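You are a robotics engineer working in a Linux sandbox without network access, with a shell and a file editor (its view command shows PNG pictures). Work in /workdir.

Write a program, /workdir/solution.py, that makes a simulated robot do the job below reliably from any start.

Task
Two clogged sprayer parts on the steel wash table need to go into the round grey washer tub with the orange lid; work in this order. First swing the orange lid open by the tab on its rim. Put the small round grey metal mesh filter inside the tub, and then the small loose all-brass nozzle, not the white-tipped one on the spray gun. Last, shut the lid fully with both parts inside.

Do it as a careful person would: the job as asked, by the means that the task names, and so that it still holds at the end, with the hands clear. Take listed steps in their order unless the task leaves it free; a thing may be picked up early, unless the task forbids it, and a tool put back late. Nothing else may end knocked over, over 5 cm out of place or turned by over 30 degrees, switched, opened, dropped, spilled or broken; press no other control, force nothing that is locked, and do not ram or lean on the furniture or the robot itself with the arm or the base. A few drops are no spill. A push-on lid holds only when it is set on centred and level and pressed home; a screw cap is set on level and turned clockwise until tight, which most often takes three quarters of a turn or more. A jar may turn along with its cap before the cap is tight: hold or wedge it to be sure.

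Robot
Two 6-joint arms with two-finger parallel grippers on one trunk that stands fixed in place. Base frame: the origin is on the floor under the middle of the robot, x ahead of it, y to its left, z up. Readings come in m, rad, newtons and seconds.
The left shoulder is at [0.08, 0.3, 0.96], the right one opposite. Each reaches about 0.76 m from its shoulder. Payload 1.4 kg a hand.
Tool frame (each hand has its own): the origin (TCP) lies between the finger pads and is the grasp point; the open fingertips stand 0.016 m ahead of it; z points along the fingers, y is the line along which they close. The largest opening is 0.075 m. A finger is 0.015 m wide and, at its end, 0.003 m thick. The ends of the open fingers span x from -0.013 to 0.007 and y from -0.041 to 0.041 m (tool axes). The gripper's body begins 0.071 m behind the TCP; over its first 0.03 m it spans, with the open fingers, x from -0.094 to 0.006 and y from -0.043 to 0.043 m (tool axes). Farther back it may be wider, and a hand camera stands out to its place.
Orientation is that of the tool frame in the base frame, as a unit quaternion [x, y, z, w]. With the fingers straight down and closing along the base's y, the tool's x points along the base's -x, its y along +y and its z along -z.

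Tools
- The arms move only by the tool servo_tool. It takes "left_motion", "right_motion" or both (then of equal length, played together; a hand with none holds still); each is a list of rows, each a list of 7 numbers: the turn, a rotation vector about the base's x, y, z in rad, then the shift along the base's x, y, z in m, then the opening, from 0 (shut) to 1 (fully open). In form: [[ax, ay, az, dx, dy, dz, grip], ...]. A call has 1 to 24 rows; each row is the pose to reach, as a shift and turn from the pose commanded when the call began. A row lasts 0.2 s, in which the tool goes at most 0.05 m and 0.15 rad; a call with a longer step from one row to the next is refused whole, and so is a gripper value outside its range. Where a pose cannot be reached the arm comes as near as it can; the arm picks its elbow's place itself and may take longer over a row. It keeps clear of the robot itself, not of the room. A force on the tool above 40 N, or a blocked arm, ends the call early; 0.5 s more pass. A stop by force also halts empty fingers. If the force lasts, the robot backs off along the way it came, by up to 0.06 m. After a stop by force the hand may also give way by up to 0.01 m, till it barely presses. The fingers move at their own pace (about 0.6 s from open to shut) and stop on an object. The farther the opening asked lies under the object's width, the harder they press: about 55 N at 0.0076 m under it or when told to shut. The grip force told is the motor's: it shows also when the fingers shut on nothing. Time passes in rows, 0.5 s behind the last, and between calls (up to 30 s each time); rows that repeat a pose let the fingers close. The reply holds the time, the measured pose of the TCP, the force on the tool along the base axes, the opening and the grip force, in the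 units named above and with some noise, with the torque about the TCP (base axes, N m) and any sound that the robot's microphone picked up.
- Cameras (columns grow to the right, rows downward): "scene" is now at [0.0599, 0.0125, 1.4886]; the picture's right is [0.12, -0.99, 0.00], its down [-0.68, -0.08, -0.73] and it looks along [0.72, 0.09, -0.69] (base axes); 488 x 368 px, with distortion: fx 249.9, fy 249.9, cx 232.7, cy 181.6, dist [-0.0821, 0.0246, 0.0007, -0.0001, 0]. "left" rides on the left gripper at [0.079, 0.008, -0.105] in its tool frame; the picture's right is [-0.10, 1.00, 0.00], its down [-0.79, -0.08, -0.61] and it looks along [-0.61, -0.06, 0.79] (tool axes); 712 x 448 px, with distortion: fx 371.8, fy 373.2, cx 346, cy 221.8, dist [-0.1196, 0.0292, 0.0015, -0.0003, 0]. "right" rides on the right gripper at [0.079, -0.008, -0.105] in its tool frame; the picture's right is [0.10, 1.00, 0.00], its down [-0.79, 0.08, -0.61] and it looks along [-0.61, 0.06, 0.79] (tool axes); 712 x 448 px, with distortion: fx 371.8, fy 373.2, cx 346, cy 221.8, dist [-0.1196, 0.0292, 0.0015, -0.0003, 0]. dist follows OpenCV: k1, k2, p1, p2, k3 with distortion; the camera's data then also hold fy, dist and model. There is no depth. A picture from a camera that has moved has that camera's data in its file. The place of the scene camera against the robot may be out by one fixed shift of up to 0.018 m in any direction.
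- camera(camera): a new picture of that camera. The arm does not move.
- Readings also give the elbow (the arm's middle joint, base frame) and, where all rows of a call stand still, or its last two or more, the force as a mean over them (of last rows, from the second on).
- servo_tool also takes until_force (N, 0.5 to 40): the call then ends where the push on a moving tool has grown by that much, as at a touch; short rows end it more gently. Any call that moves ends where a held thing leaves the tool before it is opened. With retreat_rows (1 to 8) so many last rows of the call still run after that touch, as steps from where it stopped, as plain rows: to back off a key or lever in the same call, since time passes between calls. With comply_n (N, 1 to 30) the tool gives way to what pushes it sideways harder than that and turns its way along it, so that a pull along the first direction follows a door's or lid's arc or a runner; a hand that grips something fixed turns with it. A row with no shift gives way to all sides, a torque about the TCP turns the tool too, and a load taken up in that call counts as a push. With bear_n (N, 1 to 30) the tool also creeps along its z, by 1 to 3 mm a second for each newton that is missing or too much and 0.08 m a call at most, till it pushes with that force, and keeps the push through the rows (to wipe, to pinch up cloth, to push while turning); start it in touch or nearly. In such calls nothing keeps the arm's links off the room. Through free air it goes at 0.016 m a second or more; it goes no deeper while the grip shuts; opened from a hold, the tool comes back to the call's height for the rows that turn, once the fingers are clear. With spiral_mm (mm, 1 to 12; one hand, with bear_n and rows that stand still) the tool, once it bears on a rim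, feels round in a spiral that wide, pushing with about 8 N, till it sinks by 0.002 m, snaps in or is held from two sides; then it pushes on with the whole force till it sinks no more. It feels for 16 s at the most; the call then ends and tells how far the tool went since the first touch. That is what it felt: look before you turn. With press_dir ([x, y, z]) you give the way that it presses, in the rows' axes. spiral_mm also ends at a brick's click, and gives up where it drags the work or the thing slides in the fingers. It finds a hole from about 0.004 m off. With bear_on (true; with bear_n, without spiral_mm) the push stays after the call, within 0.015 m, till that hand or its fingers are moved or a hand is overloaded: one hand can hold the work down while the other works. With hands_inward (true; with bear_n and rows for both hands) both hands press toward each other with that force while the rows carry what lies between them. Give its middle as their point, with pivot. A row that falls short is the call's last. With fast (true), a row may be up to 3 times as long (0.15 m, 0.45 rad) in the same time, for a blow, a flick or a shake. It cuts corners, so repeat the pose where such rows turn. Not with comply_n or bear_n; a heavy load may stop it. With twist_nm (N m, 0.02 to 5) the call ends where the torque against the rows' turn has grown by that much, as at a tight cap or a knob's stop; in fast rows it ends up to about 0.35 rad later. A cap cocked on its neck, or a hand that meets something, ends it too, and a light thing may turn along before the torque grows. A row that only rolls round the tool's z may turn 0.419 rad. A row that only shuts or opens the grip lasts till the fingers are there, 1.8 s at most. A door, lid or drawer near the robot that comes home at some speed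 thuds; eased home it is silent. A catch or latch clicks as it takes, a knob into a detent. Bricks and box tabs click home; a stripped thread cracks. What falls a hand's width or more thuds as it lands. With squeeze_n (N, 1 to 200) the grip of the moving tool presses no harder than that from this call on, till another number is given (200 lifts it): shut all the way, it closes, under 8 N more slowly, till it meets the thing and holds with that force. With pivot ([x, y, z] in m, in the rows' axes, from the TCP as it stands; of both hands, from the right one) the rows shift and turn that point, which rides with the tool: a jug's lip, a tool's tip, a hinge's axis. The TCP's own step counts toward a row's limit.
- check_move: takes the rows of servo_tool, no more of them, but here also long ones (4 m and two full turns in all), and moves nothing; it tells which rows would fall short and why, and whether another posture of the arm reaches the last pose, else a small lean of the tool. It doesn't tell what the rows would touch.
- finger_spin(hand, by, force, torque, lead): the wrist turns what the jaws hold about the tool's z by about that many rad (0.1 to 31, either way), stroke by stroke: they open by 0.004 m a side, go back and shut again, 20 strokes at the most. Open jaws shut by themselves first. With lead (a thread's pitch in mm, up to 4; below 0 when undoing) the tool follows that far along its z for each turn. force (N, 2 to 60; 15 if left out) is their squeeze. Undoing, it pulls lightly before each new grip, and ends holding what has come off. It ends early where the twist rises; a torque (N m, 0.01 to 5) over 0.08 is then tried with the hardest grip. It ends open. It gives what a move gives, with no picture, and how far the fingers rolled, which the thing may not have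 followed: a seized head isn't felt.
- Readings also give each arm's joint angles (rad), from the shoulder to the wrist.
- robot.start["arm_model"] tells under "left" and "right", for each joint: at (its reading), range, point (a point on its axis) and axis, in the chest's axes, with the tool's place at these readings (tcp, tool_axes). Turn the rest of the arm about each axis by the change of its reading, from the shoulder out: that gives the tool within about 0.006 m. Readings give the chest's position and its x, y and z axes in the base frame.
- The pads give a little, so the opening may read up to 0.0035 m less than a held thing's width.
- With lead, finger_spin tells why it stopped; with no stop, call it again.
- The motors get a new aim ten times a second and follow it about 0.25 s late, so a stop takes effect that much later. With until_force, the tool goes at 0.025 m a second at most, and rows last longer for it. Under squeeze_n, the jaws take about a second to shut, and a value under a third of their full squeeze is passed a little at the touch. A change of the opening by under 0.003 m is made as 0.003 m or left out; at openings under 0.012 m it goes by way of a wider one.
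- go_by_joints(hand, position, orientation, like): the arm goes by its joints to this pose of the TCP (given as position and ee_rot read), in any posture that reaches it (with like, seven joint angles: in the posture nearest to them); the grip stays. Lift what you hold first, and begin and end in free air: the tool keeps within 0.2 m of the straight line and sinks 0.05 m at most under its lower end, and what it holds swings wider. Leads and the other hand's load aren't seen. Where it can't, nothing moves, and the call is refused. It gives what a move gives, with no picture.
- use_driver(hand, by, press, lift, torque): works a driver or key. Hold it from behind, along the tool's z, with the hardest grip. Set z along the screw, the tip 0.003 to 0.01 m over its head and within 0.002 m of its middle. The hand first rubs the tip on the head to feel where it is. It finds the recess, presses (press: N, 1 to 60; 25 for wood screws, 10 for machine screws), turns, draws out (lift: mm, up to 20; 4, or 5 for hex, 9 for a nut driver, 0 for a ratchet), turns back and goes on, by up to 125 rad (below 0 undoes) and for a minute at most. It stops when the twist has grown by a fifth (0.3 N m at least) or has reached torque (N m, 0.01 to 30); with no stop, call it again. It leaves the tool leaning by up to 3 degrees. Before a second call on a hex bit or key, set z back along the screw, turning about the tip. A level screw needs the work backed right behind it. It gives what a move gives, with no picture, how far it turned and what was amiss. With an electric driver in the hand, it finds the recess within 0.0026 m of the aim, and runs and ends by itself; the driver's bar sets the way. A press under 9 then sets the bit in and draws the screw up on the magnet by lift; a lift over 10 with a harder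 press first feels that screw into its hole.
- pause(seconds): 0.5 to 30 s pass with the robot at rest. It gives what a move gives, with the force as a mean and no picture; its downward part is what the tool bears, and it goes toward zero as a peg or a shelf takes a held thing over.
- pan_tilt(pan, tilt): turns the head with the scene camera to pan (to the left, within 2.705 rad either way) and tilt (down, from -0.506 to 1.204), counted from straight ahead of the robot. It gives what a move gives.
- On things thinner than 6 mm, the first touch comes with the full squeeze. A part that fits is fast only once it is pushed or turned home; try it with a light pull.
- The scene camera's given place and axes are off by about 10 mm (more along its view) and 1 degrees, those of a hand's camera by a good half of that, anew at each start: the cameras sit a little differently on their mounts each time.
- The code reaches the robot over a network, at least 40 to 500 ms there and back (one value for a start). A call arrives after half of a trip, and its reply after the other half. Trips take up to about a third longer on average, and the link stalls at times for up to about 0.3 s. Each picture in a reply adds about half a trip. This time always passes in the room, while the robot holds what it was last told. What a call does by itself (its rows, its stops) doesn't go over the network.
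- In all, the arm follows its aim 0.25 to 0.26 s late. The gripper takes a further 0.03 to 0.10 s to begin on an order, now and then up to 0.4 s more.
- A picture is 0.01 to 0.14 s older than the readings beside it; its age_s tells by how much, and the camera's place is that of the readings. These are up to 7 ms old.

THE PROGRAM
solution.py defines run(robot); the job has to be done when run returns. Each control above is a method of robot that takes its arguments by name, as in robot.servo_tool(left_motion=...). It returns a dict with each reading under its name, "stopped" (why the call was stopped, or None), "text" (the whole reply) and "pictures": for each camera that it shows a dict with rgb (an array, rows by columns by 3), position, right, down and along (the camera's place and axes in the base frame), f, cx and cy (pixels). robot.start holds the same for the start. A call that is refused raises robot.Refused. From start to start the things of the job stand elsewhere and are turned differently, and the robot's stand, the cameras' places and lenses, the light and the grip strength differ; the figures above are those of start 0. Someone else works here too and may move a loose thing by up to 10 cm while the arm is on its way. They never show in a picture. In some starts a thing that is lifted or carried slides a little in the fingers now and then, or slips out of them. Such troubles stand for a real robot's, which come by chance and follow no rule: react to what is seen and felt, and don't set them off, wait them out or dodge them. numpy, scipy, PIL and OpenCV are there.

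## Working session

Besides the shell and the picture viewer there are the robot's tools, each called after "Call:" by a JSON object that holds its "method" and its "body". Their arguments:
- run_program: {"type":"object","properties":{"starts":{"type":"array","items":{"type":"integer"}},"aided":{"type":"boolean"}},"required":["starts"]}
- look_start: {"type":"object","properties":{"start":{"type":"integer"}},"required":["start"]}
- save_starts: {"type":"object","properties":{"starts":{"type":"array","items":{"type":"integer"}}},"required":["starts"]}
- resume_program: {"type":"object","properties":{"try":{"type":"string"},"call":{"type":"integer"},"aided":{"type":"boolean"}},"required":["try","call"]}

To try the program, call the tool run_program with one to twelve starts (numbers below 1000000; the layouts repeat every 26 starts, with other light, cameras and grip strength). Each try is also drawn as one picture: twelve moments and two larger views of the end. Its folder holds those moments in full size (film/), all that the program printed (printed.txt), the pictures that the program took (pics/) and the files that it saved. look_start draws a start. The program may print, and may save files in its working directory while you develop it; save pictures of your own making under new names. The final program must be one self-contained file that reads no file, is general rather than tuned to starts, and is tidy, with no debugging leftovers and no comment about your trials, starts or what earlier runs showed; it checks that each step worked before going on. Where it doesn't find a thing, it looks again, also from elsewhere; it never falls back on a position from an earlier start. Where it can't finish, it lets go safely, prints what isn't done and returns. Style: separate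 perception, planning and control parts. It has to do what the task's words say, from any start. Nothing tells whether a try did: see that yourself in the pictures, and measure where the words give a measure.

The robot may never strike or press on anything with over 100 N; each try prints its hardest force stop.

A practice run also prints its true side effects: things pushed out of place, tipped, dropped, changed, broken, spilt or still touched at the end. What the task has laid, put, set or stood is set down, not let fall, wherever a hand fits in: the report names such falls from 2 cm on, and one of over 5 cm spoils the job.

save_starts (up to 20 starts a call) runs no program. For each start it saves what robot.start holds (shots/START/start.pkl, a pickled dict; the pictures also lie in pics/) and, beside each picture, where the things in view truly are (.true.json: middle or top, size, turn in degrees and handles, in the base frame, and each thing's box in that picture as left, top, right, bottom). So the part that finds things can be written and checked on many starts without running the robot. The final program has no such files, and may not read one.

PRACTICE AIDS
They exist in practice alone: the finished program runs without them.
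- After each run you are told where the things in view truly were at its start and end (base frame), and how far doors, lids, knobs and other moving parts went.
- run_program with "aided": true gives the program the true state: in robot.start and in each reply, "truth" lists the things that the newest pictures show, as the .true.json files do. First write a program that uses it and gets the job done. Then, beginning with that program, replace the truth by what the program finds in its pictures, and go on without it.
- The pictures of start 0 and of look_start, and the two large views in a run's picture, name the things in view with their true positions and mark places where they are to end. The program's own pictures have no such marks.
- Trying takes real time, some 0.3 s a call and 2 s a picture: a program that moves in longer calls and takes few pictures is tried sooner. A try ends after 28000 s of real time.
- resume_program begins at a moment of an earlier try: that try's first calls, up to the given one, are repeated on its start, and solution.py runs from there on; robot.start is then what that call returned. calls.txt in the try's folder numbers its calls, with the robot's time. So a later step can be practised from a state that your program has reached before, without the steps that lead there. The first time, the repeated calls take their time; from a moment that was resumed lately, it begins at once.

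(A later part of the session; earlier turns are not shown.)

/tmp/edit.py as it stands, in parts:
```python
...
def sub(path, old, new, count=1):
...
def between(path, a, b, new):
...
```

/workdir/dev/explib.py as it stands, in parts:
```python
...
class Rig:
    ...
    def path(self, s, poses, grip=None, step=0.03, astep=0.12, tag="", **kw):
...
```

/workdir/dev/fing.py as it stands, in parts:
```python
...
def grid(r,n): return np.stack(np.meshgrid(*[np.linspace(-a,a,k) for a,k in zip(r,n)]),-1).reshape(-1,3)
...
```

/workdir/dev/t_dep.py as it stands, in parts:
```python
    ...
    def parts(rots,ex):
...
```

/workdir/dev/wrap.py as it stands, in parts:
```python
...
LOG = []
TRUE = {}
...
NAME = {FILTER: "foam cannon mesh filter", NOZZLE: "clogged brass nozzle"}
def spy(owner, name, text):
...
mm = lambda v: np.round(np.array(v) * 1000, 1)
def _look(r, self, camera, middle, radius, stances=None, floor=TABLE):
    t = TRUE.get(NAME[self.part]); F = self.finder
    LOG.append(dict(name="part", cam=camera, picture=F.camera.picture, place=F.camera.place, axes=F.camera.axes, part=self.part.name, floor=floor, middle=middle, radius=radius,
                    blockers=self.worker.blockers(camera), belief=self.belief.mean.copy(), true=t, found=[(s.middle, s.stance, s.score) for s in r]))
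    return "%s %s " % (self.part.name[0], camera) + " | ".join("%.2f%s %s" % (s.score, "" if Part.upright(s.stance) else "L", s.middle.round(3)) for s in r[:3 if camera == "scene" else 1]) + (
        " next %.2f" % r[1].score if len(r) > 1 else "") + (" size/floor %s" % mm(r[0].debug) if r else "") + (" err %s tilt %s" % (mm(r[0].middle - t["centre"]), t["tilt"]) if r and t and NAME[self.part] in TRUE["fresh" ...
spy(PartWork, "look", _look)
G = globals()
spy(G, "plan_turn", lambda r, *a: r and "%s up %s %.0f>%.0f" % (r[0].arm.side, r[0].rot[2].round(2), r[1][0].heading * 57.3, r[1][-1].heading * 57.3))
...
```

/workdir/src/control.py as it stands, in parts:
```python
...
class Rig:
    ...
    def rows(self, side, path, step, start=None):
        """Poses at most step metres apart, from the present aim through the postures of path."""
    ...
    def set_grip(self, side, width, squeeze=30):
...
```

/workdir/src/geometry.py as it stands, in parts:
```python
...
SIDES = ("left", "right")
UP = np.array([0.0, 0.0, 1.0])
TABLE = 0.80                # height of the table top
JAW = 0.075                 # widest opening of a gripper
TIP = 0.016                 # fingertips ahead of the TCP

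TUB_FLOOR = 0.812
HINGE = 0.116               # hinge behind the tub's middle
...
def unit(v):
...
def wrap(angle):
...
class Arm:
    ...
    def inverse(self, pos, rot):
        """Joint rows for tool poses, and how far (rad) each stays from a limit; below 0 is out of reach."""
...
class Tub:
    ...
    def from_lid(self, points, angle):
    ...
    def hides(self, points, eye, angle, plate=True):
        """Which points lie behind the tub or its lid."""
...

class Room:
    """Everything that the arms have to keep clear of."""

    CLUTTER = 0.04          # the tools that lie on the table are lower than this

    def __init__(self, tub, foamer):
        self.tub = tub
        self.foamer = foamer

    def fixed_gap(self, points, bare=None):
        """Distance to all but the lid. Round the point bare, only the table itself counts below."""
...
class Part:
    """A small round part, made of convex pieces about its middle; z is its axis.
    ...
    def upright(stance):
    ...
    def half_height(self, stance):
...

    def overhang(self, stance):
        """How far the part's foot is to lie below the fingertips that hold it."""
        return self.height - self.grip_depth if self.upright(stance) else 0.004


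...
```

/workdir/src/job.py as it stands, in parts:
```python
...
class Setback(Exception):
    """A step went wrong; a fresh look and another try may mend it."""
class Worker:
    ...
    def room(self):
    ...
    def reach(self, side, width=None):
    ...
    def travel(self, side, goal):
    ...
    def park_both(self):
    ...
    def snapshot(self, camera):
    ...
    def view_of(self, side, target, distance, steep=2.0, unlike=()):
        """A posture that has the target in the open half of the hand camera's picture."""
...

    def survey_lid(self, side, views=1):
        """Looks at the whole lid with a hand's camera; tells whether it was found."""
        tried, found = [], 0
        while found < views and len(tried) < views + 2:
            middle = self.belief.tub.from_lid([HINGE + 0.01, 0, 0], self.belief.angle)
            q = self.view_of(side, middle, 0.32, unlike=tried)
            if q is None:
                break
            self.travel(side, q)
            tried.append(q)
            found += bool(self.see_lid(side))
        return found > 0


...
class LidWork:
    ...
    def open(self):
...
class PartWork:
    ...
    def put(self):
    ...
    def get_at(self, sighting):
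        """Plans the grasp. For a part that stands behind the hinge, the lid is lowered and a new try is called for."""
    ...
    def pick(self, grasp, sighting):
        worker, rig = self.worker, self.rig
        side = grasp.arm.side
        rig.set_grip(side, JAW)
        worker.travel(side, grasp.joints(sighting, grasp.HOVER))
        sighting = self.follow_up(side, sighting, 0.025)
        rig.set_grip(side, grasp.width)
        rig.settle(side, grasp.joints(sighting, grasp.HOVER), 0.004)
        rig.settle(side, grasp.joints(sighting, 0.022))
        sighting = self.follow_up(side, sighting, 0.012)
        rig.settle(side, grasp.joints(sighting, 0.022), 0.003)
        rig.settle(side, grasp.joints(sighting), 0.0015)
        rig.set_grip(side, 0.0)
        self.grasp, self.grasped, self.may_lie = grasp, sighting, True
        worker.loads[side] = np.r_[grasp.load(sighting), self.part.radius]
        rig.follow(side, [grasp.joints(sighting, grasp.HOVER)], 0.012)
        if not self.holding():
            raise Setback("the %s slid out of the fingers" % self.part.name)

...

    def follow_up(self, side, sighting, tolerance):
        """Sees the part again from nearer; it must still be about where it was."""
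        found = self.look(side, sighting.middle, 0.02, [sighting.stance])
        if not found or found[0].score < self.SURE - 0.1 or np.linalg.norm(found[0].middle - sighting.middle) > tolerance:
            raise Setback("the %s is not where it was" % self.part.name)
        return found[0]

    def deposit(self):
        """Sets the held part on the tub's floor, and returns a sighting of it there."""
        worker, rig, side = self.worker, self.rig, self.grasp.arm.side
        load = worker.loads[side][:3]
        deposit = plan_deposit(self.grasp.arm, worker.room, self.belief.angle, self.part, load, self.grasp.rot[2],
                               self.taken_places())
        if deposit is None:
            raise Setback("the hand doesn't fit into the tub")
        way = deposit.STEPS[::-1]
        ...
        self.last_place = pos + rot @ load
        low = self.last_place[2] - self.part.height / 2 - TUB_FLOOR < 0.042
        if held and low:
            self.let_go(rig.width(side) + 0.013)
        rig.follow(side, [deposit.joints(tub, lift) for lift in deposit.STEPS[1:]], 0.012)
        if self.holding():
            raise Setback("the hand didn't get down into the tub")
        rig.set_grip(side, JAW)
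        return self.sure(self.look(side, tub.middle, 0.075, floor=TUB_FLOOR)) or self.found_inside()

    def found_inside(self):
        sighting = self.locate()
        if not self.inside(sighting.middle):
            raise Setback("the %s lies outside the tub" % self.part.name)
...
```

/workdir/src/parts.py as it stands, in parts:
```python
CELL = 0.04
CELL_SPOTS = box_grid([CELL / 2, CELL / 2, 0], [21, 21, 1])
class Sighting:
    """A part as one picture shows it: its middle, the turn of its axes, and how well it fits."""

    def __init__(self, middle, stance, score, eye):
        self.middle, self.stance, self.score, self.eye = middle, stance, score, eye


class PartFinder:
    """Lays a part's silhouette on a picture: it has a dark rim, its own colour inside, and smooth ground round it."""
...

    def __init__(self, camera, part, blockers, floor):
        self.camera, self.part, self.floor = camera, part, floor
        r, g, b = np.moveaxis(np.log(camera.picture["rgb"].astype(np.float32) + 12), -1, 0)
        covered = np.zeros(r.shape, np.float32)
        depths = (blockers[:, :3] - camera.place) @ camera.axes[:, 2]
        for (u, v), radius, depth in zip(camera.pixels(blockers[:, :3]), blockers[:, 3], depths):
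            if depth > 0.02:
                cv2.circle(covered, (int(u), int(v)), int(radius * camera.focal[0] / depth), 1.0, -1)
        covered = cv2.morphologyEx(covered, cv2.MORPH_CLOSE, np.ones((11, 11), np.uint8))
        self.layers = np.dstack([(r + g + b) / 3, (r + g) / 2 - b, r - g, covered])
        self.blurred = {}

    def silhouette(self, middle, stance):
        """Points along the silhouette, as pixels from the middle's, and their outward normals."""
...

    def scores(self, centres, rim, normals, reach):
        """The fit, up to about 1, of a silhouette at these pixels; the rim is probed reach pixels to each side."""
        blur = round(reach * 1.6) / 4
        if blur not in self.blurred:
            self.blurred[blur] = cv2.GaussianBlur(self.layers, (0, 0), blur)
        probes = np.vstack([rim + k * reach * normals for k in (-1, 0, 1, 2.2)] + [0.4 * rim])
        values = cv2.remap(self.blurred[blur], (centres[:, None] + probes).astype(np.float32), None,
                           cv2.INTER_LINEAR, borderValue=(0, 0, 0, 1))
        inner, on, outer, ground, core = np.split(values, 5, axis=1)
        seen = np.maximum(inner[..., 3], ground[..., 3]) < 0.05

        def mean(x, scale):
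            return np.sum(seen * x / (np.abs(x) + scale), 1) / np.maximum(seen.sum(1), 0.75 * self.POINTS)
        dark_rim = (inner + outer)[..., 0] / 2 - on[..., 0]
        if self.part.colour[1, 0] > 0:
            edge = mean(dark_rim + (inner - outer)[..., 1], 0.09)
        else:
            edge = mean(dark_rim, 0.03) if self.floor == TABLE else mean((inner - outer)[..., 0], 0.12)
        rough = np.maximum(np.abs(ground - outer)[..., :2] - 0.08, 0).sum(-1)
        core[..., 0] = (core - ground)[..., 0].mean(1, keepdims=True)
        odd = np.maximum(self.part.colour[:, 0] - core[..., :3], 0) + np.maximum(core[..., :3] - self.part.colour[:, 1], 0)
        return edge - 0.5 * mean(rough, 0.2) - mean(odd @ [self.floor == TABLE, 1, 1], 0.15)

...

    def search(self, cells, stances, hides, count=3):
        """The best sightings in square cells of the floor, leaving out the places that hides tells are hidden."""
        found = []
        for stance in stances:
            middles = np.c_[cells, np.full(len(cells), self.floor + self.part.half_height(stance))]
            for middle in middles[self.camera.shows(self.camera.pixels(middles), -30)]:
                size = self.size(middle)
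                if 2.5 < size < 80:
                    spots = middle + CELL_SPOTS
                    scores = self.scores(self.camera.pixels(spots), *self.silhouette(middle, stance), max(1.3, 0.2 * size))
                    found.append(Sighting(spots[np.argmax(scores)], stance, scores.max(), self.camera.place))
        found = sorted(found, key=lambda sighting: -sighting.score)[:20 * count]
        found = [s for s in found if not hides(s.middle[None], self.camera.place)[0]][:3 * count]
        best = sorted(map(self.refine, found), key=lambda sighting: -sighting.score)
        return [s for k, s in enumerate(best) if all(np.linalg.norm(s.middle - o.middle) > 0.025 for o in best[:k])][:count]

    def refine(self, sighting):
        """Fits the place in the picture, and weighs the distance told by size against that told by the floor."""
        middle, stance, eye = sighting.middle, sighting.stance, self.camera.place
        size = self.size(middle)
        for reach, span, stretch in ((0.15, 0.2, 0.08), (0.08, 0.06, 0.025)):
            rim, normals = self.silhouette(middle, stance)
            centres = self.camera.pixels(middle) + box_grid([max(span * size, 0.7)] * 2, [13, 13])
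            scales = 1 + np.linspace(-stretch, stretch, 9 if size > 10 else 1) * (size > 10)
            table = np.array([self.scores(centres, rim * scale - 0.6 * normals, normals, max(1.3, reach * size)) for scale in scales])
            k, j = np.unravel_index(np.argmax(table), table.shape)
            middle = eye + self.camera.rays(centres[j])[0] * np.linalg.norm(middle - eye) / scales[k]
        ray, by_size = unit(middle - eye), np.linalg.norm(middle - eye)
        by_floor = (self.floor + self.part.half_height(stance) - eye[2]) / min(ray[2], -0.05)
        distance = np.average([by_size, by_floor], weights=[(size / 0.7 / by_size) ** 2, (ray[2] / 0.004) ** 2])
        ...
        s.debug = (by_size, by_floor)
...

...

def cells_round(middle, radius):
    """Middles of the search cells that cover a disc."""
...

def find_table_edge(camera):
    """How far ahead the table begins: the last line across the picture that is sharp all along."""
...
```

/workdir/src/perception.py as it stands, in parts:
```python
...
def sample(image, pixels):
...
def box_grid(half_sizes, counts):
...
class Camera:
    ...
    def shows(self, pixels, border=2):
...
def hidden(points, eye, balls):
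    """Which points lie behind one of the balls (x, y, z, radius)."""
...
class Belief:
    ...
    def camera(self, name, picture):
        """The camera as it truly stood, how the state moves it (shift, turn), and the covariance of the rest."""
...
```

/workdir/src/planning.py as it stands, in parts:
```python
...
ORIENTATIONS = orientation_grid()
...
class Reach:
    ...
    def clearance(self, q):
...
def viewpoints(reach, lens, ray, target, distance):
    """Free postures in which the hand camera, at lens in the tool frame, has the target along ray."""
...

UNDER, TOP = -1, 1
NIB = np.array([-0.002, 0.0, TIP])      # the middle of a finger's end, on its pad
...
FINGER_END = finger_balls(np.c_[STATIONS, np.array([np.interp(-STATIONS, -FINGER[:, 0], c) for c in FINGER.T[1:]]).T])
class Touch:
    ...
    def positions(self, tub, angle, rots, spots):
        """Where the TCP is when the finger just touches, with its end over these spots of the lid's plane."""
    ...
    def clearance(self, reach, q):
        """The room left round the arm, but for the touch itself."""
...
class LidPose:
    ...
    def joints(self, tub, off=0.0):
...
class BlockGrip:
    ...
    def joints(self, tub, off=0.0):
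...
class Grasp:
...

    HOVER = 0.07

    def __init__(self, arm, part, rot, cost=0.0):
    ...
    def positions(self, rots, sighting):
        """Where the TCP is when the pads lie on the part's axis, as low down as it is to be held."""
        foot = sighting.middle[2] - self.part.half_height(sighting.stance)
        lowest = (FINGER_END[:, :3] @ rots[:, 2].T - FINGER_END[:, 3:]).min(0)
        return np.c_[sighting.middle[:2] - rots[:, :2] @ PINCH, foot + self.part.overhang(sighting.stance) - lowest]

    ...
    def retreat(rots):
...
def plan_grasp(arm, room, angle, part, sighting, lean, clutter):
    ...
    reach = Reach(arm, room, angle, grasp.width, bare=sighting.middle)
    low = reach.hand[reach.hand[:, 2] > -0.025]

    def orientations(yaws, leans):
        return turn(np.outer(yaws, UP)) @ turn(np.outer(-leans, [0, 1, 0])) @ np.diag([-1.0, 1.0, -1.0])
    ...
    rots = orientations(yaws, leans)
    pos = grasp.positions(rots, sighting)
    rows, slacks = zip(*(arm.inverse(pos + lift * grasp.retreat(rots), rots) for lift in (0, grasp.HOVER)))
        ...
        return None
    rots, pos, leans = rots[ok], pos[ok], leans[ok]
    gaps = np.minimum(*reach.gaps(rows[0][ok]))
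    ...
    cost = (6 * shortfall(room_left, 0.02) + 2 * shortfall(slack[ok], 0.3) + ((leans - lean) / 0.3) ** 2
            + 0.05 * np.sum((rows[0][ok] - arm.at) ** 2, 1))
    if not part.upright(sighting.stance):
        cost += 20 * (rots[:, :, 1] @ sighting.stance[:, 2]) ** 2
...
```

View /workdir/pics/m.png

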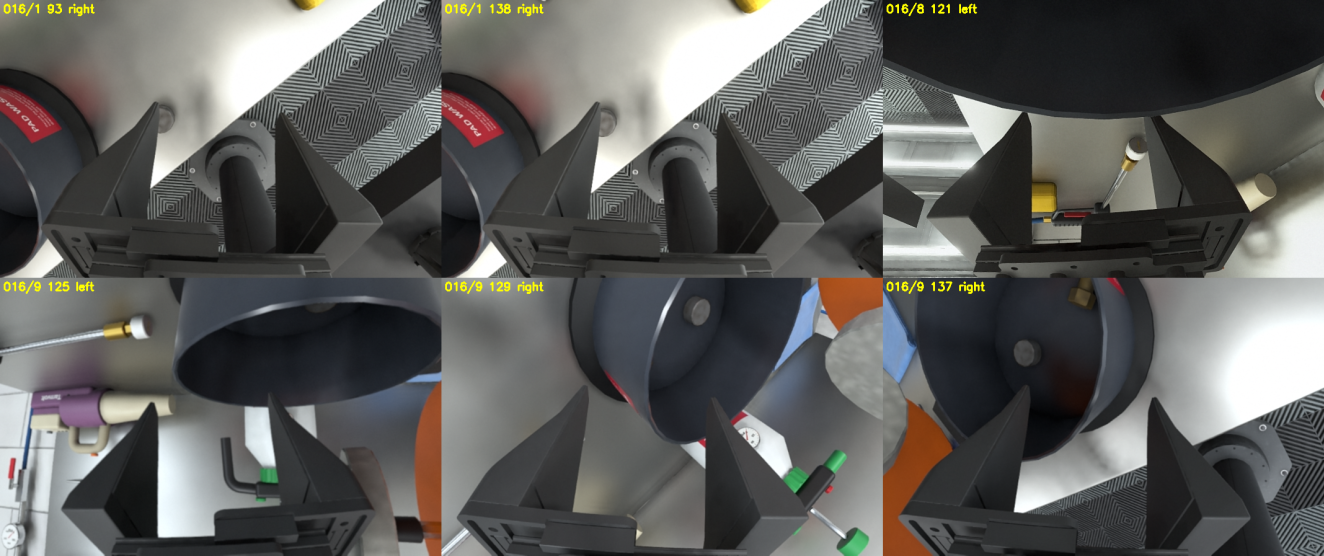

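```bash
cd /workdir && grep -n "\.eye\|Sighting(\|viewpoints\|view_of\|\.floor" src/*.py | cut -c1-170; sed -n '/^class PartWork/,/^def persist/p' src/job.py | head -130
```

```text
src/control.py:80:        step = np.linalg.solve(speed.T @ speed + 0.015 ** 2 * np.eye(6), speed.T @ self.error(side, q))
src/geometry.py:126:        rot = np.broadcast_to(np.eye(3), (len(q), 3, 3))
src/geometry.py:130:            skew = np.cross(np.eye(3), self.axes[j])
src/geometry.py:132:            step = np.eye(3) + np.sin(angle) * skew + (1 - np.cos(angle)) * (skew @ skew)
src/geometry.py:288:        self.stances = [np.eye(3)] + [turn(UP * yaw) @ turn([0, np.pi / 2, 0]) for yaw in yaws]
src/job.py:139:    def view_of(self, side, target, distance, steep=2.0, unlike=()):
src/job.py:142:        q, sights = viewpoints(self.reach(side, JAW), lens, axes @ [0, -0.31, 1], target, distance)
src/job.py:156:            q = self.view_of(side, middle, 0.32, unlike=tried)
src/job.py:414:            q = worker.view_of(side, np.r_[place[:2], floor + 0.01], distance, steep=3.0)
src/parts.py:11:        self.middle, self.stance, self.score, self.eye = middle, stance, score, eye
src/parts.py:20:        self.camera, self.part, self.floor = camera, part, floor
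src/parts.py:61:            edge = mean(dark_rim, 0.03) if self.floor == TABLE else mean((inner - outer)[..., 0], 0.12)
src/parts.py:65:        return edge - 0.5 * mean(rough, 0.2) - mean(odd @ [self.floor == TABLE, 1, 1], 0.15)
src/parts.py:75:            middles = np.c_[cells, np.full(len(cells), self.floor + self.part.half_height(stance))]
src/parts.py:81:                    found.append(Sighting(spots[np.argmax(scores)], stance, scores.max(), self.camera.place))
src/parts.py:99:        by_floor = (self.floor + self.part.half_height(stance) - eye[2]) / min(ray[2], -0.05)
src/parts.py:101:        s = Sighting(eye + distance * ray, stance, table.max(), eye)
src/parts.py:109:        places = sighting.middle * [1, 1, 0] + box_grid([0.08, 0.08, 0], [54, 54, 1]) + (self.floor + 0.01) * UP
src/perception.py:46:        flat = cv2.undistortPoints(bent, np.eye(3), self.distortion).reshape(-1, 2)
src/perception.py:244:            moves[:, self.SCENE] = np.eye(6)
src/perception.py:246:            return Camera(picture, given.place + error[:3], turn(error[3:]) @ given.axes), moves, 1e-7 * np.eye(6)
src/perception.py:258:        return Camera(picture, pos + offset, rot @ tilt @ axes), moves, 0.0025 ** 2 * speed @ speed.T + 1e-7 * np.eye(6)
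src/perception.py:263:        link = np.vstack([np.eye(4, len(self.mean)), moves, np.zeros(len(self.mean))])
src/perception.py:307:            scan = [placed + offset * np.eye(11)[2] for offset in np.arange(-swing, swing, 0.04)]
src/planning.py:125:def viewpoints(reach, lens, ray, target, distance):
class PartWork:
    """Taking one part from the table to the tub's floor."""

    SURE = 0.5

    def __init__(self, worker, lid, part, taken):
        self.worker, self.rig, self.belief = worker, worker.rig, worker.belief
        self.lid, self.part, self.taken = lid, part, taken
        self.may_lie = False        # whether it may have toppled
        self.grasp = None           # while the part is held
        self.grasped = None         # where it was last taken from
        self.last_place = None
        self.finder = None

    def put(self):
        if not self.holding():
            sighting = self.locate()
            if not self.inside(sighting.middle):
                self.pick(self.get_at(sighting), sighting)
        if self.holding():
            if self.belief.angle < self.belief.tub.wide - 0.15:
                self.lid.open()
            sighting = self.deposit()
        self.taken.append(self.belief.tub.axes.T @ (sighting.middle - self.belief.tub.middle))

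    def holding(self):
        """Whether the part is still between the fingers."""
        side = self.grasp and self.grasp.arm.side
        if side and self.rig.width(side) < 0.008:
            self.last_place = self.rig.pose(side)[0]
            self.let_go(JAW)
        return self.grasp is not None

    def let_go(self, width):
        side, self.grasp = self.grasp.arm.side, None
        self.worker.loads.pop(side, None)
        self.rig.set_grip(side, width)

    def inside(self, place):
        return np.linalg.norm((place - self.belief.tub.middle)[..., :2], axis=-1) < 0.1

    def taken_places(self):
        return [self.belief.tub.middle + self.belief.tub.axes @ place for place in self.taken]

    def look(self, camera, middle, radius, stances=None, floor=TABLE):
        """Sightings of the part in a new picture, within a radius of a place; the best comes first."""
        tub, angle = self.belief.tub, self.belief.angle
        self.finder = PartFinder(self.worker.snapshot(camera), self.part, self.worker.blockers(camera), floor)
        cells = cells_round(middle, radius)
        if floor == TABLE:
            cells = cells[~self.inside(np.c_[cells, 0 * cells[:, 0]]) & (cells[:, 0] > self.worker.edge - CELL / 2)]

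        def search(stances):
            found = self.finder.search(cells, stances, lambda points, eye: tub.hides(points, eye, angle))
            return [sighting for sighting in found if sighting.middle[0] > self.worker.edge]
        found = search(stances or self.part.stances[:1])
        if self.may_lie and not stances and camera != "scene" and not (found and found[0].score > self.SURE + 0.12):
            lying = search(self.part.stances[1:])
            if lying and not (found and found[0].score > lying[0].score - 0.04):
                found = lying
        return found

    def sure(self, found):
        return found[0] if found and found[0].score > self.SURE else None

    def inspect(self, place):
        """Looks for the part round a place on the table, or in the tub, with a hand's camera."""
        worker, tub = self.worker, self.belief.tub
        floor, middle, radius = (TUB_FLOOR, tub.middle, 0.075) if self.inside(place) else (TABLE, place, 0.16)
        sides = sorted(SIDES, key=lambda side: np.linalg.norm(worker.arms[side].points[0] - place))
        for distance, side in itertools.product((0.27, 0.32, 0.37), sides):
            q = worker.view_of(side, np.r_[place[:2], floor + 0.01], distance, steep=3.0)
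            if q is not None:
                self.rig.set_grip(side, JAW)
                worker.travel(side, q)
                return self.sure(self.look(side, middle, radius, floor=floor))
        return None

    def likely_places(self):
        """Where to look, in order: where the part last was, where the head sees its like, then all over."""
        if self.last_place is not None:
            yield self.last_place
        self.worker.park_both()
        tub, edge = self.belief.tub, self.worker.edge
        likes = [s for s in self.look("scene", np.array([edge, 0.0]), 0.5) if s.middle[0] < edge + 0.28]
        in_tub = [tub.middle + tub.axes @ [0.03, b, 0] for b in (-0.04, 0.04)]
        yield from (s.middle for s in likes if s.score > 0.4)
        yield from in_tub if self.grasped else ()
        yield from (np.array([edge + 0.07, y, 0]) for y in (-0.22, 0.22, -0.38, 0.38))
        yield from (s.middle for s in likes if 0.3 < s.score <= 0.4)
        yield from (np.array([edge + x, y, 0]) for x, y in ((0.24, -0.2), (0.24, 0.2), (0.1, -0.52), (0.1, 0.52)))
        yield from () if self.grasped else in_tub

    def locate(self):
        for place in self.likely_places():
            sighting = self.inspect(place)
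            if sighting:
                self.last_place = sighting.middle
                return sighting
        self.may_lie = True
        raise Setback("the %s wasn't found" % self.part.name)

    def get_at(self, sighting):
        """Plans the grasp. For a part that stands behind the hinge, the lid is lowered and a new try is called for."""
        def plan(angle):
            return plan_transfer(self.worker.arms, self.worker.room, angle, self.part, sighting,
                                 self.finder.clutter(sighting), self.taken_places())
        grasp = plan(self.belief.angle)
        cost = grasp.cost if grasp else np.inf
        if cost > 3 and self.belief.angle > self.lid.HALF + 0.2:
            easier = plan(self.lid.HALF)
            if easier and easier.cost < cost - 2:
                self.lid.swing(self.lid.HALF)
                raise Setback("the lid was in the way of the %s" % self.part.name)
        if grasp is None:
            raise Setback("the %s is out of reach" % self.part.name)
        return grasp

    def pick(self, grasp, sighting):
        worker, rig = self.worker, self.rig
        side = grasp.arm.side
        rig.set_grip(side, JAW)
        worker.travel(side, grasp.joints(sighting, grasp.HOVER))
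        sighting = self.follow_up(side, sighting, 0.025)
        rig.set_grip(side, grasp.width)
        rig.settle(side, grasp.joints(sighting, grasp.HOVER), 0.004)
        rig.settle(side, grasp.joints(sighting, 0.022))
        sighting = self.follow_up(side, sighting, 0.012)
        rig.settle(side, grasp.joints(sighting, 0.022), 0.003)
        rig.settle(side, grasp.joints(sighting), 0.0015)
```

```bash
cd /workdir && cp -r src /tmp/src_016 && python3 - <<'EOF'
import sys; sys.path.insert(0,'dev')
from edit import *
P='src/planning.py'; J='src/job.py'; T='src/parts.py'; G='src/geometry.py'
# ---- parts
sub(T,'''    """A part as one picture shows it: its middle, the turn of its axes, and how well it fits."""

    def __init__(self, middle, stance, score, eye):
        self.middle, self.stance, self.score, self.eye = middle, stance, score, eye
''','''    """A part as one picture shows it: its middle, the turn of its axes, how well it fits, and what it stands on."""

    def __init__(self, middle, stance, score, floor):
        self.middle, self.stance, self.score, self.floor = middle, stance, score, floor
''')
sub(T,'''    def __init__(self, camera, part, blockers, floor):
        self.camera, self.part, self.floor = camera, part, floor
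''','''    def __init__(self, camera, part, blockers):
        self.camera, self.part = camera, part
''')
sub(T,"def scores(self, centres, rim, normals, reach):","def scores(self, centres, rim, normals, reach, floor):")
sub(T,"if self.floor == TABLE else","if floor == TABLE else")
sub(T,"[self.floor == TABLE, 1, 1]","[floor == TABLE, 1, 1]")
between(T,'''    def search(self, cells''','''        found = sorted(found, key''','''    def shows(self, places):
        """Which places are in the picture with room for the part, and not behind a hand."""
        pixels = self.camera.pixels(places)
        covered = cv2.dilate(self.layers[..., 3], np.ones((35, 35), np.uint8))
        return self.camera.shows(pixels, 22) & (sample(covered, pixels) < 0.05)

    def search(self, cells, stances, hides, count=3):
        """The best sightings in square cells of a floor, leaving out the places that hides tells are hidden."""
        found = []
        for stance, cell in itertools.product(stances, cells[self.camera.shows(self.camera.pixels(cells), -30)]):
            middle = cell + self.part.half_height(stance) * UP
            size = self.size(middle)
            if 2.5 < size < 80:
                spots = middle + CELL_SPOTS
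                scores = self.scores(self.camera.pixels(spots), *self.silhouette(middle, stance), max(1.3, 0.2 * size), cell[2])
                found.append(Sighting(spots[np.argmax(scores)], stance, scores.max(), cell[2]))
''')
sub(T,"        middle, stance, eye = sighting.middle, sighting.stance, self.camera.place\n","        middle, stance, floor, eye = sighting.middle, sighting.stance, sighting.floor, self.camera.place\n")
sub(T,'''            table = np.array([self.scores(centres, rim * scale - 0.6 * normals, normals, max(1.3, reach * size)) for scale in scales])
''','''            table = np.array([self.scores(centres, rim * scale - 0.6 * normals, normals, max(1.3, reach * size), floor)
                              for scale in scales])
''')
sub(T,"by_floor = (self.floor +","by_floor = (floor +")
sub(T,'''        s = Sighting(eye + distance * ray, stance, table.max(), eye)
        s.debug = (by_size, by_floor)
        return s
''','''        return Sighting(eye + distance * ray, stance, table.max() - self.part.unlikeliness(stance), floor)
''')
sub(T,"(self.floor + 0.01) * UP","(sighting.floor + 0.01) * UP")
between(T,'def cells_round(','def find_table_edge','''def cells_round(middle, radius, floor):
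    """Middles of the search cells that cover a disc."""
    count = int(radius / CELL + 0.5)
    cells = box_grid([count * CELL, count * CELL, 0], [2 * count + 1, 2 * count + 1, 1])
    return cells[np.linalg.norm(cells, axis=1) < radius + CELL / 2] + np.r_[middle[:2], floor]


class Odds:
    """How likely a part is to be in each cell of the table and of the tub's floor."""

    def __init__(self, tub, edge):
        table = box_grid([4 * CELL, 14 * CELL, 0], [9, 29, 1]) + [edge + 4.5 * CELL, 0, TABLE]
        apart = np.linalg.norm((table - tub.middle)[:, :2], axis=1)
        in_tub = cells_round(tub.middle, 0.07, TUB_FLOOR)
        self.cells = np.vstack([table[apart > 0.11], in_tub])
        self.weights = np.r_[np.exp(-(apart[apart > 0.11] / 0.3) ** 2), np.full(len(in_tub), 0.1)]

    def nearness(self, place, spread):
        return np.exp(-0.5 * np.sum((self.cells - place)[:, :2] ** 2, 1) / spread ** 2)

    def expect(self, place, spread):
        self.weights += 20 * self.nearness(place, spread)

    def favour(self, sighting):
        self.weights *= 1 + 60 * max(sighting.score - 0.25, 0) * self.nearness(sighting.middle, CELL / 2)

    def rule_out(self, seen):
        """Takes in a fruitless look at the likeliest cell, which showed these cells."""
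        self.weights[np.argmax(self.weights)] *= 0.3
        self.weights[seen] *= 0.05


''')
# ---- geometry
sub(G,'''    def overhang(self, stance):''','''    def unlikeliness(self, stance):
        """What is taken off a sighting's score: a squat part seldom comes to rest on its side."""
        return 0.1 * (self.height < 2 * self.radius and not self.upright(stance))

    def overhang(self, stance):''')
sub(G,'''

class Room:''','''
    def screens(self, place, eyes, angle):
        """From which eyes the tub hides some of a small part that stands beside it."""
        near_side = place + 0.02 * unit((self.middle - place) * [1, 1, 0])
        return self.hides(np.tile(near_side, (len(eyes), 1)), eyes, angle)


class Room:''')
sub(G,'''TIP = 0.016                 # fingertips ahead of the TCP
''','''TIP = 0.016                 # fingertips ahead of the TCP
LENS = np.array([0.079, 0.0, -0.105])   # about where a hand's camera is in the tool frame
''')
# ---- planning
between(P,'def viewpoints(','UNDER, TOP = -1, 1','''def plan_view(reach, mount, now, places, odds, distance, unlike):
    """The cost of the best posture that shows a hand's camera the likeliest place and others too, and that posture.

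    The places have to lie in the upper half of the picture, which the fingers leave open."""
    lens, axes, _ = mount
    tub, target, ray = reach.room.tub, places[np.argmax(odds)], unit(axes @ [0, -0.31, 1])
    rots = ORIENTATIONS[ORIENTATIONS[:, 2] @ ray < -0.35]
    eyes = target - distance * rots @ ray
    q, slack = reach.arm.inverse(eyes - rots @ lens, rots)
    ok = slack > 0.12
    if ok.any():
        ok[ok] = reach.clearance(q[ok]) > 0.035
    if not ok.any():
        return np.inf, None
    q, eyes, rots = q[ok], eyes[ok], rots[ok]
    cost = (2.5 * rots[:, 2] @ ray + 0.3 * np.linalg.norm(q - now, axis=1) + 5 * distance
            + 5 * tub.hides(np.tile(target, (len(q), 1)), eyes, reach.angle))
    if unlike:
        cost += np.maximum(1.8 - cdist(q, unlike).min(1), 0)
    best = np.argsort(cost)[:80]
    x, y, z = np.moveaxis((places - eyes[best, None]) @ rots[best] @ axes, -1, 0)
    seen = (np.abs(x) < 0.75 * z) & (np.abs(y + 0.33 * z) < 0.17 * z) & (z < 0.45)
    view, place = np.nonzero(seen)
    seen[view, place] = ~tub.hides(places[place], eyes[best[view]], reach.angle)
    cost = cost[best] - np.log(seen @ odds / odds.max() + 0.3)
    return cost.min(), q[best[np.argmin(cost)]]


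''')
sub(P,'''        lowest = (FINGER_END[:, :3] @ rots[:, 2].T - FINGER_END[:, 3:]).min(0)
''','''        pads = np.vstack([(FINGER_END + [0, self.part.grip_radius, 0, 0]) * [1, m, 1, 1] for m in (1, -1)])
        lowest = (pads[:, :3] @ rots[:, 2].T - pads[:, 3:]).min(0)
''')
between(P,'''    def orientations(yaws, leans):''','''    pos = grasp.positions(rots, sighting)''','''    yaws, leans, lists = (grid.ravel() for grid in np.meshgrid(
        np.arange(-np.pi, np.pi, 0.07), np.arange(-0.56, 0.8, 0.07), [-0.17, 0.0, 0.17]))
    rots = Rotation.from_euler("ZXY", np.c_[yaws, lists, -leans]).as_matrix() @ np.diag([-1.0, 1.0, -1.0])
''')
sub(P,'''    low = reach.hand[reach.hand[:, 2] > -0.025]

''','''    low = reach.hand[reach.hand[:, 2] > -0.025]
''')
sub(P,"rots, pos, leans = rots[ok], pos[ok], leans[ok]","rots, pos, leans, lists = rots[ok], pos[ok], leans[ok], lists[ok]")
sub(P,'''            + 0.05 * np.sum((rows[0][ok] - arm.at) ** 2, 1))
''','''            + 0.05 * np.sum((rows[0][ok] - arm.at) ** 2, 1) + 6 * np.abs(lists)
            + 3 * room.tub.screens(sighting.middle, pos + grasp.NEAR * grasp.retreat(rots) + rots @ LENS, angle))
''')
sub(P,'''    HOVER = 0.07
''','''    HOVER, NEAR = 0.07, 0.022
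''')
# ---- job
between(J,'    def view_of(self','    def survey_lid','''    def view_of(self, side, places, odds, distance, unlike):
        return plan_view(self.reach(side, JAW), self.belief.mounts[side], self.rig.joints(side),
                         places, odds, distance, unlike)

''')
sub(J,'''            middle = self.belief.tub.from_lid([HINGE + 0.01, 0, 0], self.belief.angle)
            q = self.view_of(side, middle, 0.32, unlike=tried)
''','''            middle = self.belief.tub.from_lid([[HINGE + 0.01, 0, 0]], self.belief.angle)
            q = self.view_of(side, middle, np.ones(1), 0.32, tried)[1]
''')
between(J,'class PartWork:','    def put(self):','''class Seeker:
    """Finding one part, on the table or in the tub."""

    SURE = 0.5

    def __init__(self, worker, part):
        self.worker, self.belief, self.part = worker, worker.belief, part
        self.may_lie = False        # whether it may have toppled
        self.last_place = None
        self.finder = None          # of the newest picture
        self.views = []             # the arm, target and posture of each look so far

    def look(self, camera, cells, stances=None):
        """Sightings of the part in these cells in a new picture; the best comes first."""
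        tub, angle = self.belief.tub, self.belief.angle
        self.finder = PartFinder(self.worker.snapshot(camera), self.part, self.worker.blockers(camera))

        def search(stances):
            found = self.finder.search(cells, stances, lambda points, eye: tub.hides(points, eye, angle),
                                       8 if camera == "scene" else 3)
            return [sighting for sighting in found if sighting.middle[0] > self.worker.edge]
        found = search(stances or self.part.stances[:1])
        if self.may_lie and not stances and not (found and found[0].score > self.SURE + 0.12):
            lying = search(self.part.stances[1:])
            if lying and not (found and found[0].score > lying[0].score - 0.04):
                found = lying
        return found

    def sure(self, found):
        return found[0] if found and found[0].score > self.SURE else None

    def locate(self):
        """Looks with the hands' cameras where the part is likeliest to be; the head's camera gives hints."""
        tub, odds = self.belief.tub, Odds(self.belief.tub, self.worker.edge)
        likes = []
        if self.last_place is not None:
            odds.expect(self.last_place, 0.05)
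        for count in range(14):
            if count == (0 if self.last_place is None else 2):
                self.worker.park_both()
                for sighting in self.look("scene", odds.cells, self.part.stances[:1]):
                    odds.favour(sighting)
            side = self.go_to_view(odds)
            if side is None:
                odds.rule_out([])
                continue
            found = self.look(side, odds.cells)
            if self.sure(found):
                self.last_place = found[0].middle
                return found[0]
            places = odds.cells + 0.01 * UP
            odds.rule_out(self.finder.shows(places) & ~tub.hides(places, self.finder.camera.place, self.belief.angle))
            if found and found[0].score > 0.33 and all(np.linalg.norm(found[0].middle - like) > CELL for like in likes):
                likes.append(found[0].middle)
                odds.expect(found[0].middle, CELL / 2)
        self.may_lie = True
        raise Setback("the %s wasn't found" % self.part.name)

    def go_to_view(self, odds):
        """Takes a hand to where it sees the likeliest cell, in a way not yet tried; tells which hand, if any."""
        places = odds.cells + 0.01 * UP
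        target, options = places[np.argmax(odds.weights)], []
        for side, distance in itertools.product(SIDES, (0.27, 0.35)):
            unlike = [q for arm, place, q in self.views if arm == side and np.linalg.norm(place - target) < 1.5 * CELL]
            cost, q = self.worker.view_of(side, places, odds.weights, distance, unlike)
            options.append((cost + 4 * np.linalg.norm(self.worker.arms[side].points[0] - target), side, q))
        _, side, q = min(options, key=lambda option: option[0])
        if q is None:
            return None
        self.views.append((side, target, q))
        self.worker.rig.set_grip(side, JAW)
        self.worker.travel(side, q)
        return side

    def follow_up(self, side, sighting, tolerance):
        """Sees the part again from nearer, unless the tub is in the way; it must still be about where it was."""
        found = self.look(side, cells_round(sighting.middle, 0.02, TABLE), [sighting.stance])
        if found and found[0].score > self.SURE - 0.1 and np.linalg.norm(found[0].middle - sighting.middle) < tolerance:
            return found[0]
        if self.belief.tub.screens(sighting.middle, self.finder.camera.place[None], self.belief.angle)[0]:
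            return sighting
        raise Setback("the %s is not where it was" % self.part.name)


class PartWork:
    """Taking one part from the table to the tub's floor."""

    def __init__(self, worker, lid, part, taken):
        self.worker, self.rig, self.belief = worker, worker.rig, worker.belief
        self.lid, self.part, self.taken = lid, part, taken
        self.seeker = Seeker(worker, part)
        self.grasp = None           # while the part is held
        self.grasped = None         # where it was last taken from

''')
between(J,'    def look(self, camera, middle','    def get_at(','')
between(J,'''    def follow_up(self, side, sighting, tolerance):
        """Sees the part again from nearer; it''','    def deposit(','')
s=open(J).read(); i=s.index('class PartWork'); h,t=s[:i],s[i:]
for a,b in [('self.locate()','self.seeker.locate()'),('self.last_place','self.seeker.last_place'),('self.finder','self.seeker.finder'),('self.follow_up','self.seeker.follow_up'),
  ('self.grasp, self.grasped, self.may_lie = grasp, sighting, True','self.grasp, self.grasped, self.seeker.may_lie = grasp, sighting, True'),
  ('sighting, 0.022)','sighting, grasp.NEAR)'),
  ('''        return self.sure(self.look(side, tub.middle, 0.075, floor=TUB_FLOOR)) or self.found_inside()

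    def found_inside(self):
        sighting = self.seeker.locate()
''','''        found = self.seeker.look(side, cells_round(tub.middle, 0.07, TUB_FLOOR))
        sighting = self.seeker.sure(found) or self.seeker.locate()
''')]:
    assert a in t,a; t=t.replace(a,b)
open(J,'w').write(h+t)
W='dev/wrap.py'
between(W,'def _look(','G = globals()','''def _look(r, self, camera, cells, stances=None):
    t = TRUE.get(NAME[self.part]); F = self.finder
    LOG.append(dict(name="part", cam=camera, picture=F.camera.picture, place=F.camera.place, axes=F.camera.axes, part=self.part.name, cells=cells,
                    blockers=self.worker.blockers(camera), belief=self.belief.mean.copy(), true=t, found=[(s.middle, s.stance, s.score) for s in r]))
    rank = [(k, round(s.score, 2)) for k, s in enumerate(r) if t and np.linalg.norm(s.middle - t["centre"]) < 0.03]
    return "%s %s " % (self.part.name[0], camera) + " | ".join("%.2f%s %s" % (s.score, "" if Part.upright(s.stance) else "L", s.middle.round(3)) for s in r[:1]) + (
        " next %.2f" % r[1].score if len(r) > 1 else "") + (" err %s tilt %s" % (mm(r[0].middle - t["centre"]), t["tilt"]) if rank and rank[0][0] == 0 else " MISS %s %s" % (rank, t and t["centre"]))
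spy(Seeker, "look", _look)
''')
EOF
sed -n '/^class PartWork/,/^def persist/p' src/job.py; dev/build.sh dev/wrap.py; cd dev; (python3 t_cover.py 0 > /tmp/a.txt & python3 t_cover.py 8 > /tmp/b.txt; wait);  cat /tmp/a.txt /tmp/b.txt
```

```text
class PartWork:
    """Taking one part from the table to the tub's floor."""

    def __init__(self, worker, lid, part, taken):
        self.worker, self.rig, self.belief = worker, worker.rig, worker.belief
        self.lid, self.part, self.taken = lid, part, taken
        self.seeker = Seeker(worker, part)
        self.grasp = None           # while the part is held
        self.grasped = None         # where it was last taken from

    def put(self):
        if not self.holding():
            sighting = self.seeker.locate()
            if not self.inside(sighting.middle):
                self.pick(self.get_at(sighting), sighting)
        if self.holding():
            if self.belief.angle < self.belief.tub.wide - 0.15:
                self.lid.open()
            sighting = self.deposit()
        self.taken.append(self.belief.tub.axes.T @ (sighting.middle - self.belief.tub.middle))

    def holding(self):
        """Whether the part is still between the fingers."""
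        side = self.grasp and self.grasp.arm.side
        if side and self.rig.width(side) < 0.008:
            self.seeker.last_place = self.rig.pose(side)[0]
            self.let_go(JAW)
        return self.grasp is not None

    def let_go(self, width):
        side, self.grasp = self.grasp.arm.side, None
        self.worker.loads.pop(side, None)
        self.rig.set_grip(side, width)

    def inside(self, place):
        return np.linalg.norm((place - self.belief.tub.middle)[..., :2], axis=-1) < 0.1

    def taken_places(self):
        return [self.belief.tub.middle + self.belief.tub.axes @ place for place in self.taken]

    def get_at(self, sighting):
        """Plans the grasp. For a part that stands behind the hinge, the lid is lowered and a new try is called for."""
        def plan(angle):
            return plan_transfer(self.worker.arms, self.worker.room, angle, self.part, sighting,
                                 self.seeker.finder.clutter(sighting), self.taken_places())
        grasp = plan(self.belief.angle)
        cost = grasp.cost if grasp else np.inf
        if cost > 3 and self.belief.angle > self.lid.HALF + 0.2:
            easier = plan(self.lid.HALF)
            if easier and easier.cost < cost - 2:
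                self.lid.swing(self.lid.HALF)
                raise Setback("the lid was in the way of the %s" % self.part.name)
        if grasp is None:
            raise Setback("the %s is out of reach" % self.part.name)
        return grasp

    def pick(self, grasp, sighting):
        worker, rig = self.worker, self.rig
        side = grasp.arm.side
        rig.set_grip(side, JAW)
        worker.travel(side, grasp.joints(sighting, grasp.HOVER))
        sighting = self.seeker.follow_up(side, sighting, 0.025)
        rig.set_grip(side, grasp.width)
        rig.settle(side, grasp.joints(sighting, grasp.HOVER), 0.004)
        rig.settle(side, grasp.joints(sighting, grasp.NEAR))
        sighting = self.seeker.follow_up(side, sighting, 0.012)
        rig.settle(side, grasp.joints(sighting, grasp.NEAR), 0.003)
        rig.settle(side, grasp.joints(sighting), 0.0015)
        rig.set_grip(side, 0.0)
        self.grasp, self.grasped, self.seeker.may_lie = grasp, sighting, True
        worker.loads[side] = np.r_[grasp.load(sighting), self.part.radius]
        rig.follow(side, [grasp.joints(sighting, grasp.HOVER)], 0.012)
        if not self.holding():
            raise Setback("the %s slid out of the fingers" % self.part.name)

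    def put_back(self):
        """Sets a part that is still held down where it was taken from."""
        if self.holding():
            grasp, side = self.grasp, self.grasp.arm.side
            self.worker.travel(side, grasp.joints(self.grasped, grasp.HOVER))
            self.rig.settle(side, grasp.joints(self.grasped, 0.002))
            self.let_go(grasp.width)
            self.rig.follow(side, [grasp.joints(self.grasped, grasp.HOVER)], 0.012)

    def deposit(self):
        """Sets the held part on the tub's floor, and returns a sighting of it there."""
        worker, rig, side = self.worker, self.rig, self.grasp.arm.side
        load = worker.loads[side][:3]
        deposit = plan_deposit(self.grasp.arm, worker.room, self.belief.angle, self.part, load, self.grasp.rot[2],
                               self.taken_places())
        if deposit is None:
            raise Setback("the hand doesn't fit into the tub")
        way = deposit.STEPS[::-1]
        try:
            worker.travel(side, deposit.joints(self.belief.tub, way[0]))
            worker.confirm_lid(side)
            tub = self.belief.tub
            rig.settle(side, deposit.joints(tub, way[0]), 0.003)
            for lift in way[1:]:
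                worker.move(side, [deposit.joints(tub, lift)], 0.012)
                rig.learn(side, deposit.joints(tub, lift), 0.6)
            rig.settle(side, deposit.joints(tub), 0.004, 1)
        finally:
            held = self.holding()
        pos, rot = rig.pose(side)
        self.seeker.last_place = pos + rot @ load
        low = self.seeker.last_place[2] - self.part.height / 2 - TUB_FLOOR < 0.042
        if held and low:
            self.let_go(rig.width(side) + 0.013)
        rig.follow(side, [deposit.joints(tub, lift) for lift in deposit.STEPS[1:]], 0.012)
        if self.holding():
            raise Setback("the hand didn't get down into the tub")
        rig.set_grip(side, JAW)
        found = self.seeker.look(side, cells_round(tub.middle, 0.07, TUB_FLOOR))
        sighting = self.seeker.sure(found) or self.seeker.locate()
        if not self.inside(sighting.middle):
            raise Setback("the %s lies outside the tub" % self.part.name)
        return sighting


def persist(worker, step, tries):
layout 0 tub [ 0.58 -0.03] heading -178 edge 0.41
0.66 ......112#       #311111112   |  ......113#       #311111112   |  
0.63 ........3         3........   |  ........4         3........   |  
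0.60 ........5         5........   |  ........5         6........   |  
0.57 ........4         4........   |  ........4         5........   |  
0.54 ........2         2........   |  ........2         2........   |  
0.51 ........15       61........   |  ........15       81........   |  
0.48 .........2       3.........   |  .........2       3.........   |  
0.45 ..........25   64..........   |  ..........25   94..........   |  
layout 8 tub [0.49 0.16] heading -80 edge 0.36
0.66 63221237#########854#732221   |  632211..137#######84#732221   |  
0.63 21....147#######9633321....   |  21.......3#######633321....   |  
0.60 .......28##     #821.......   |  ........17#     #821.......   |  
0.57 ......14##       #1........   |  ........2#       #1........   |  
0.54 ......1##         4........   |  ........4         4........   |  
0.51 ......14#         5........   |  .......15         6........   |  
0.48 .......2#         3........   |  .......16         3........   |  
0.45 .......18         3........   |  ........5         3........   |  
0.42 ........5#       41........   |  ........2#       51........   |  
0.39 ........28#     42.........   |  .........39     82.........   |  
```

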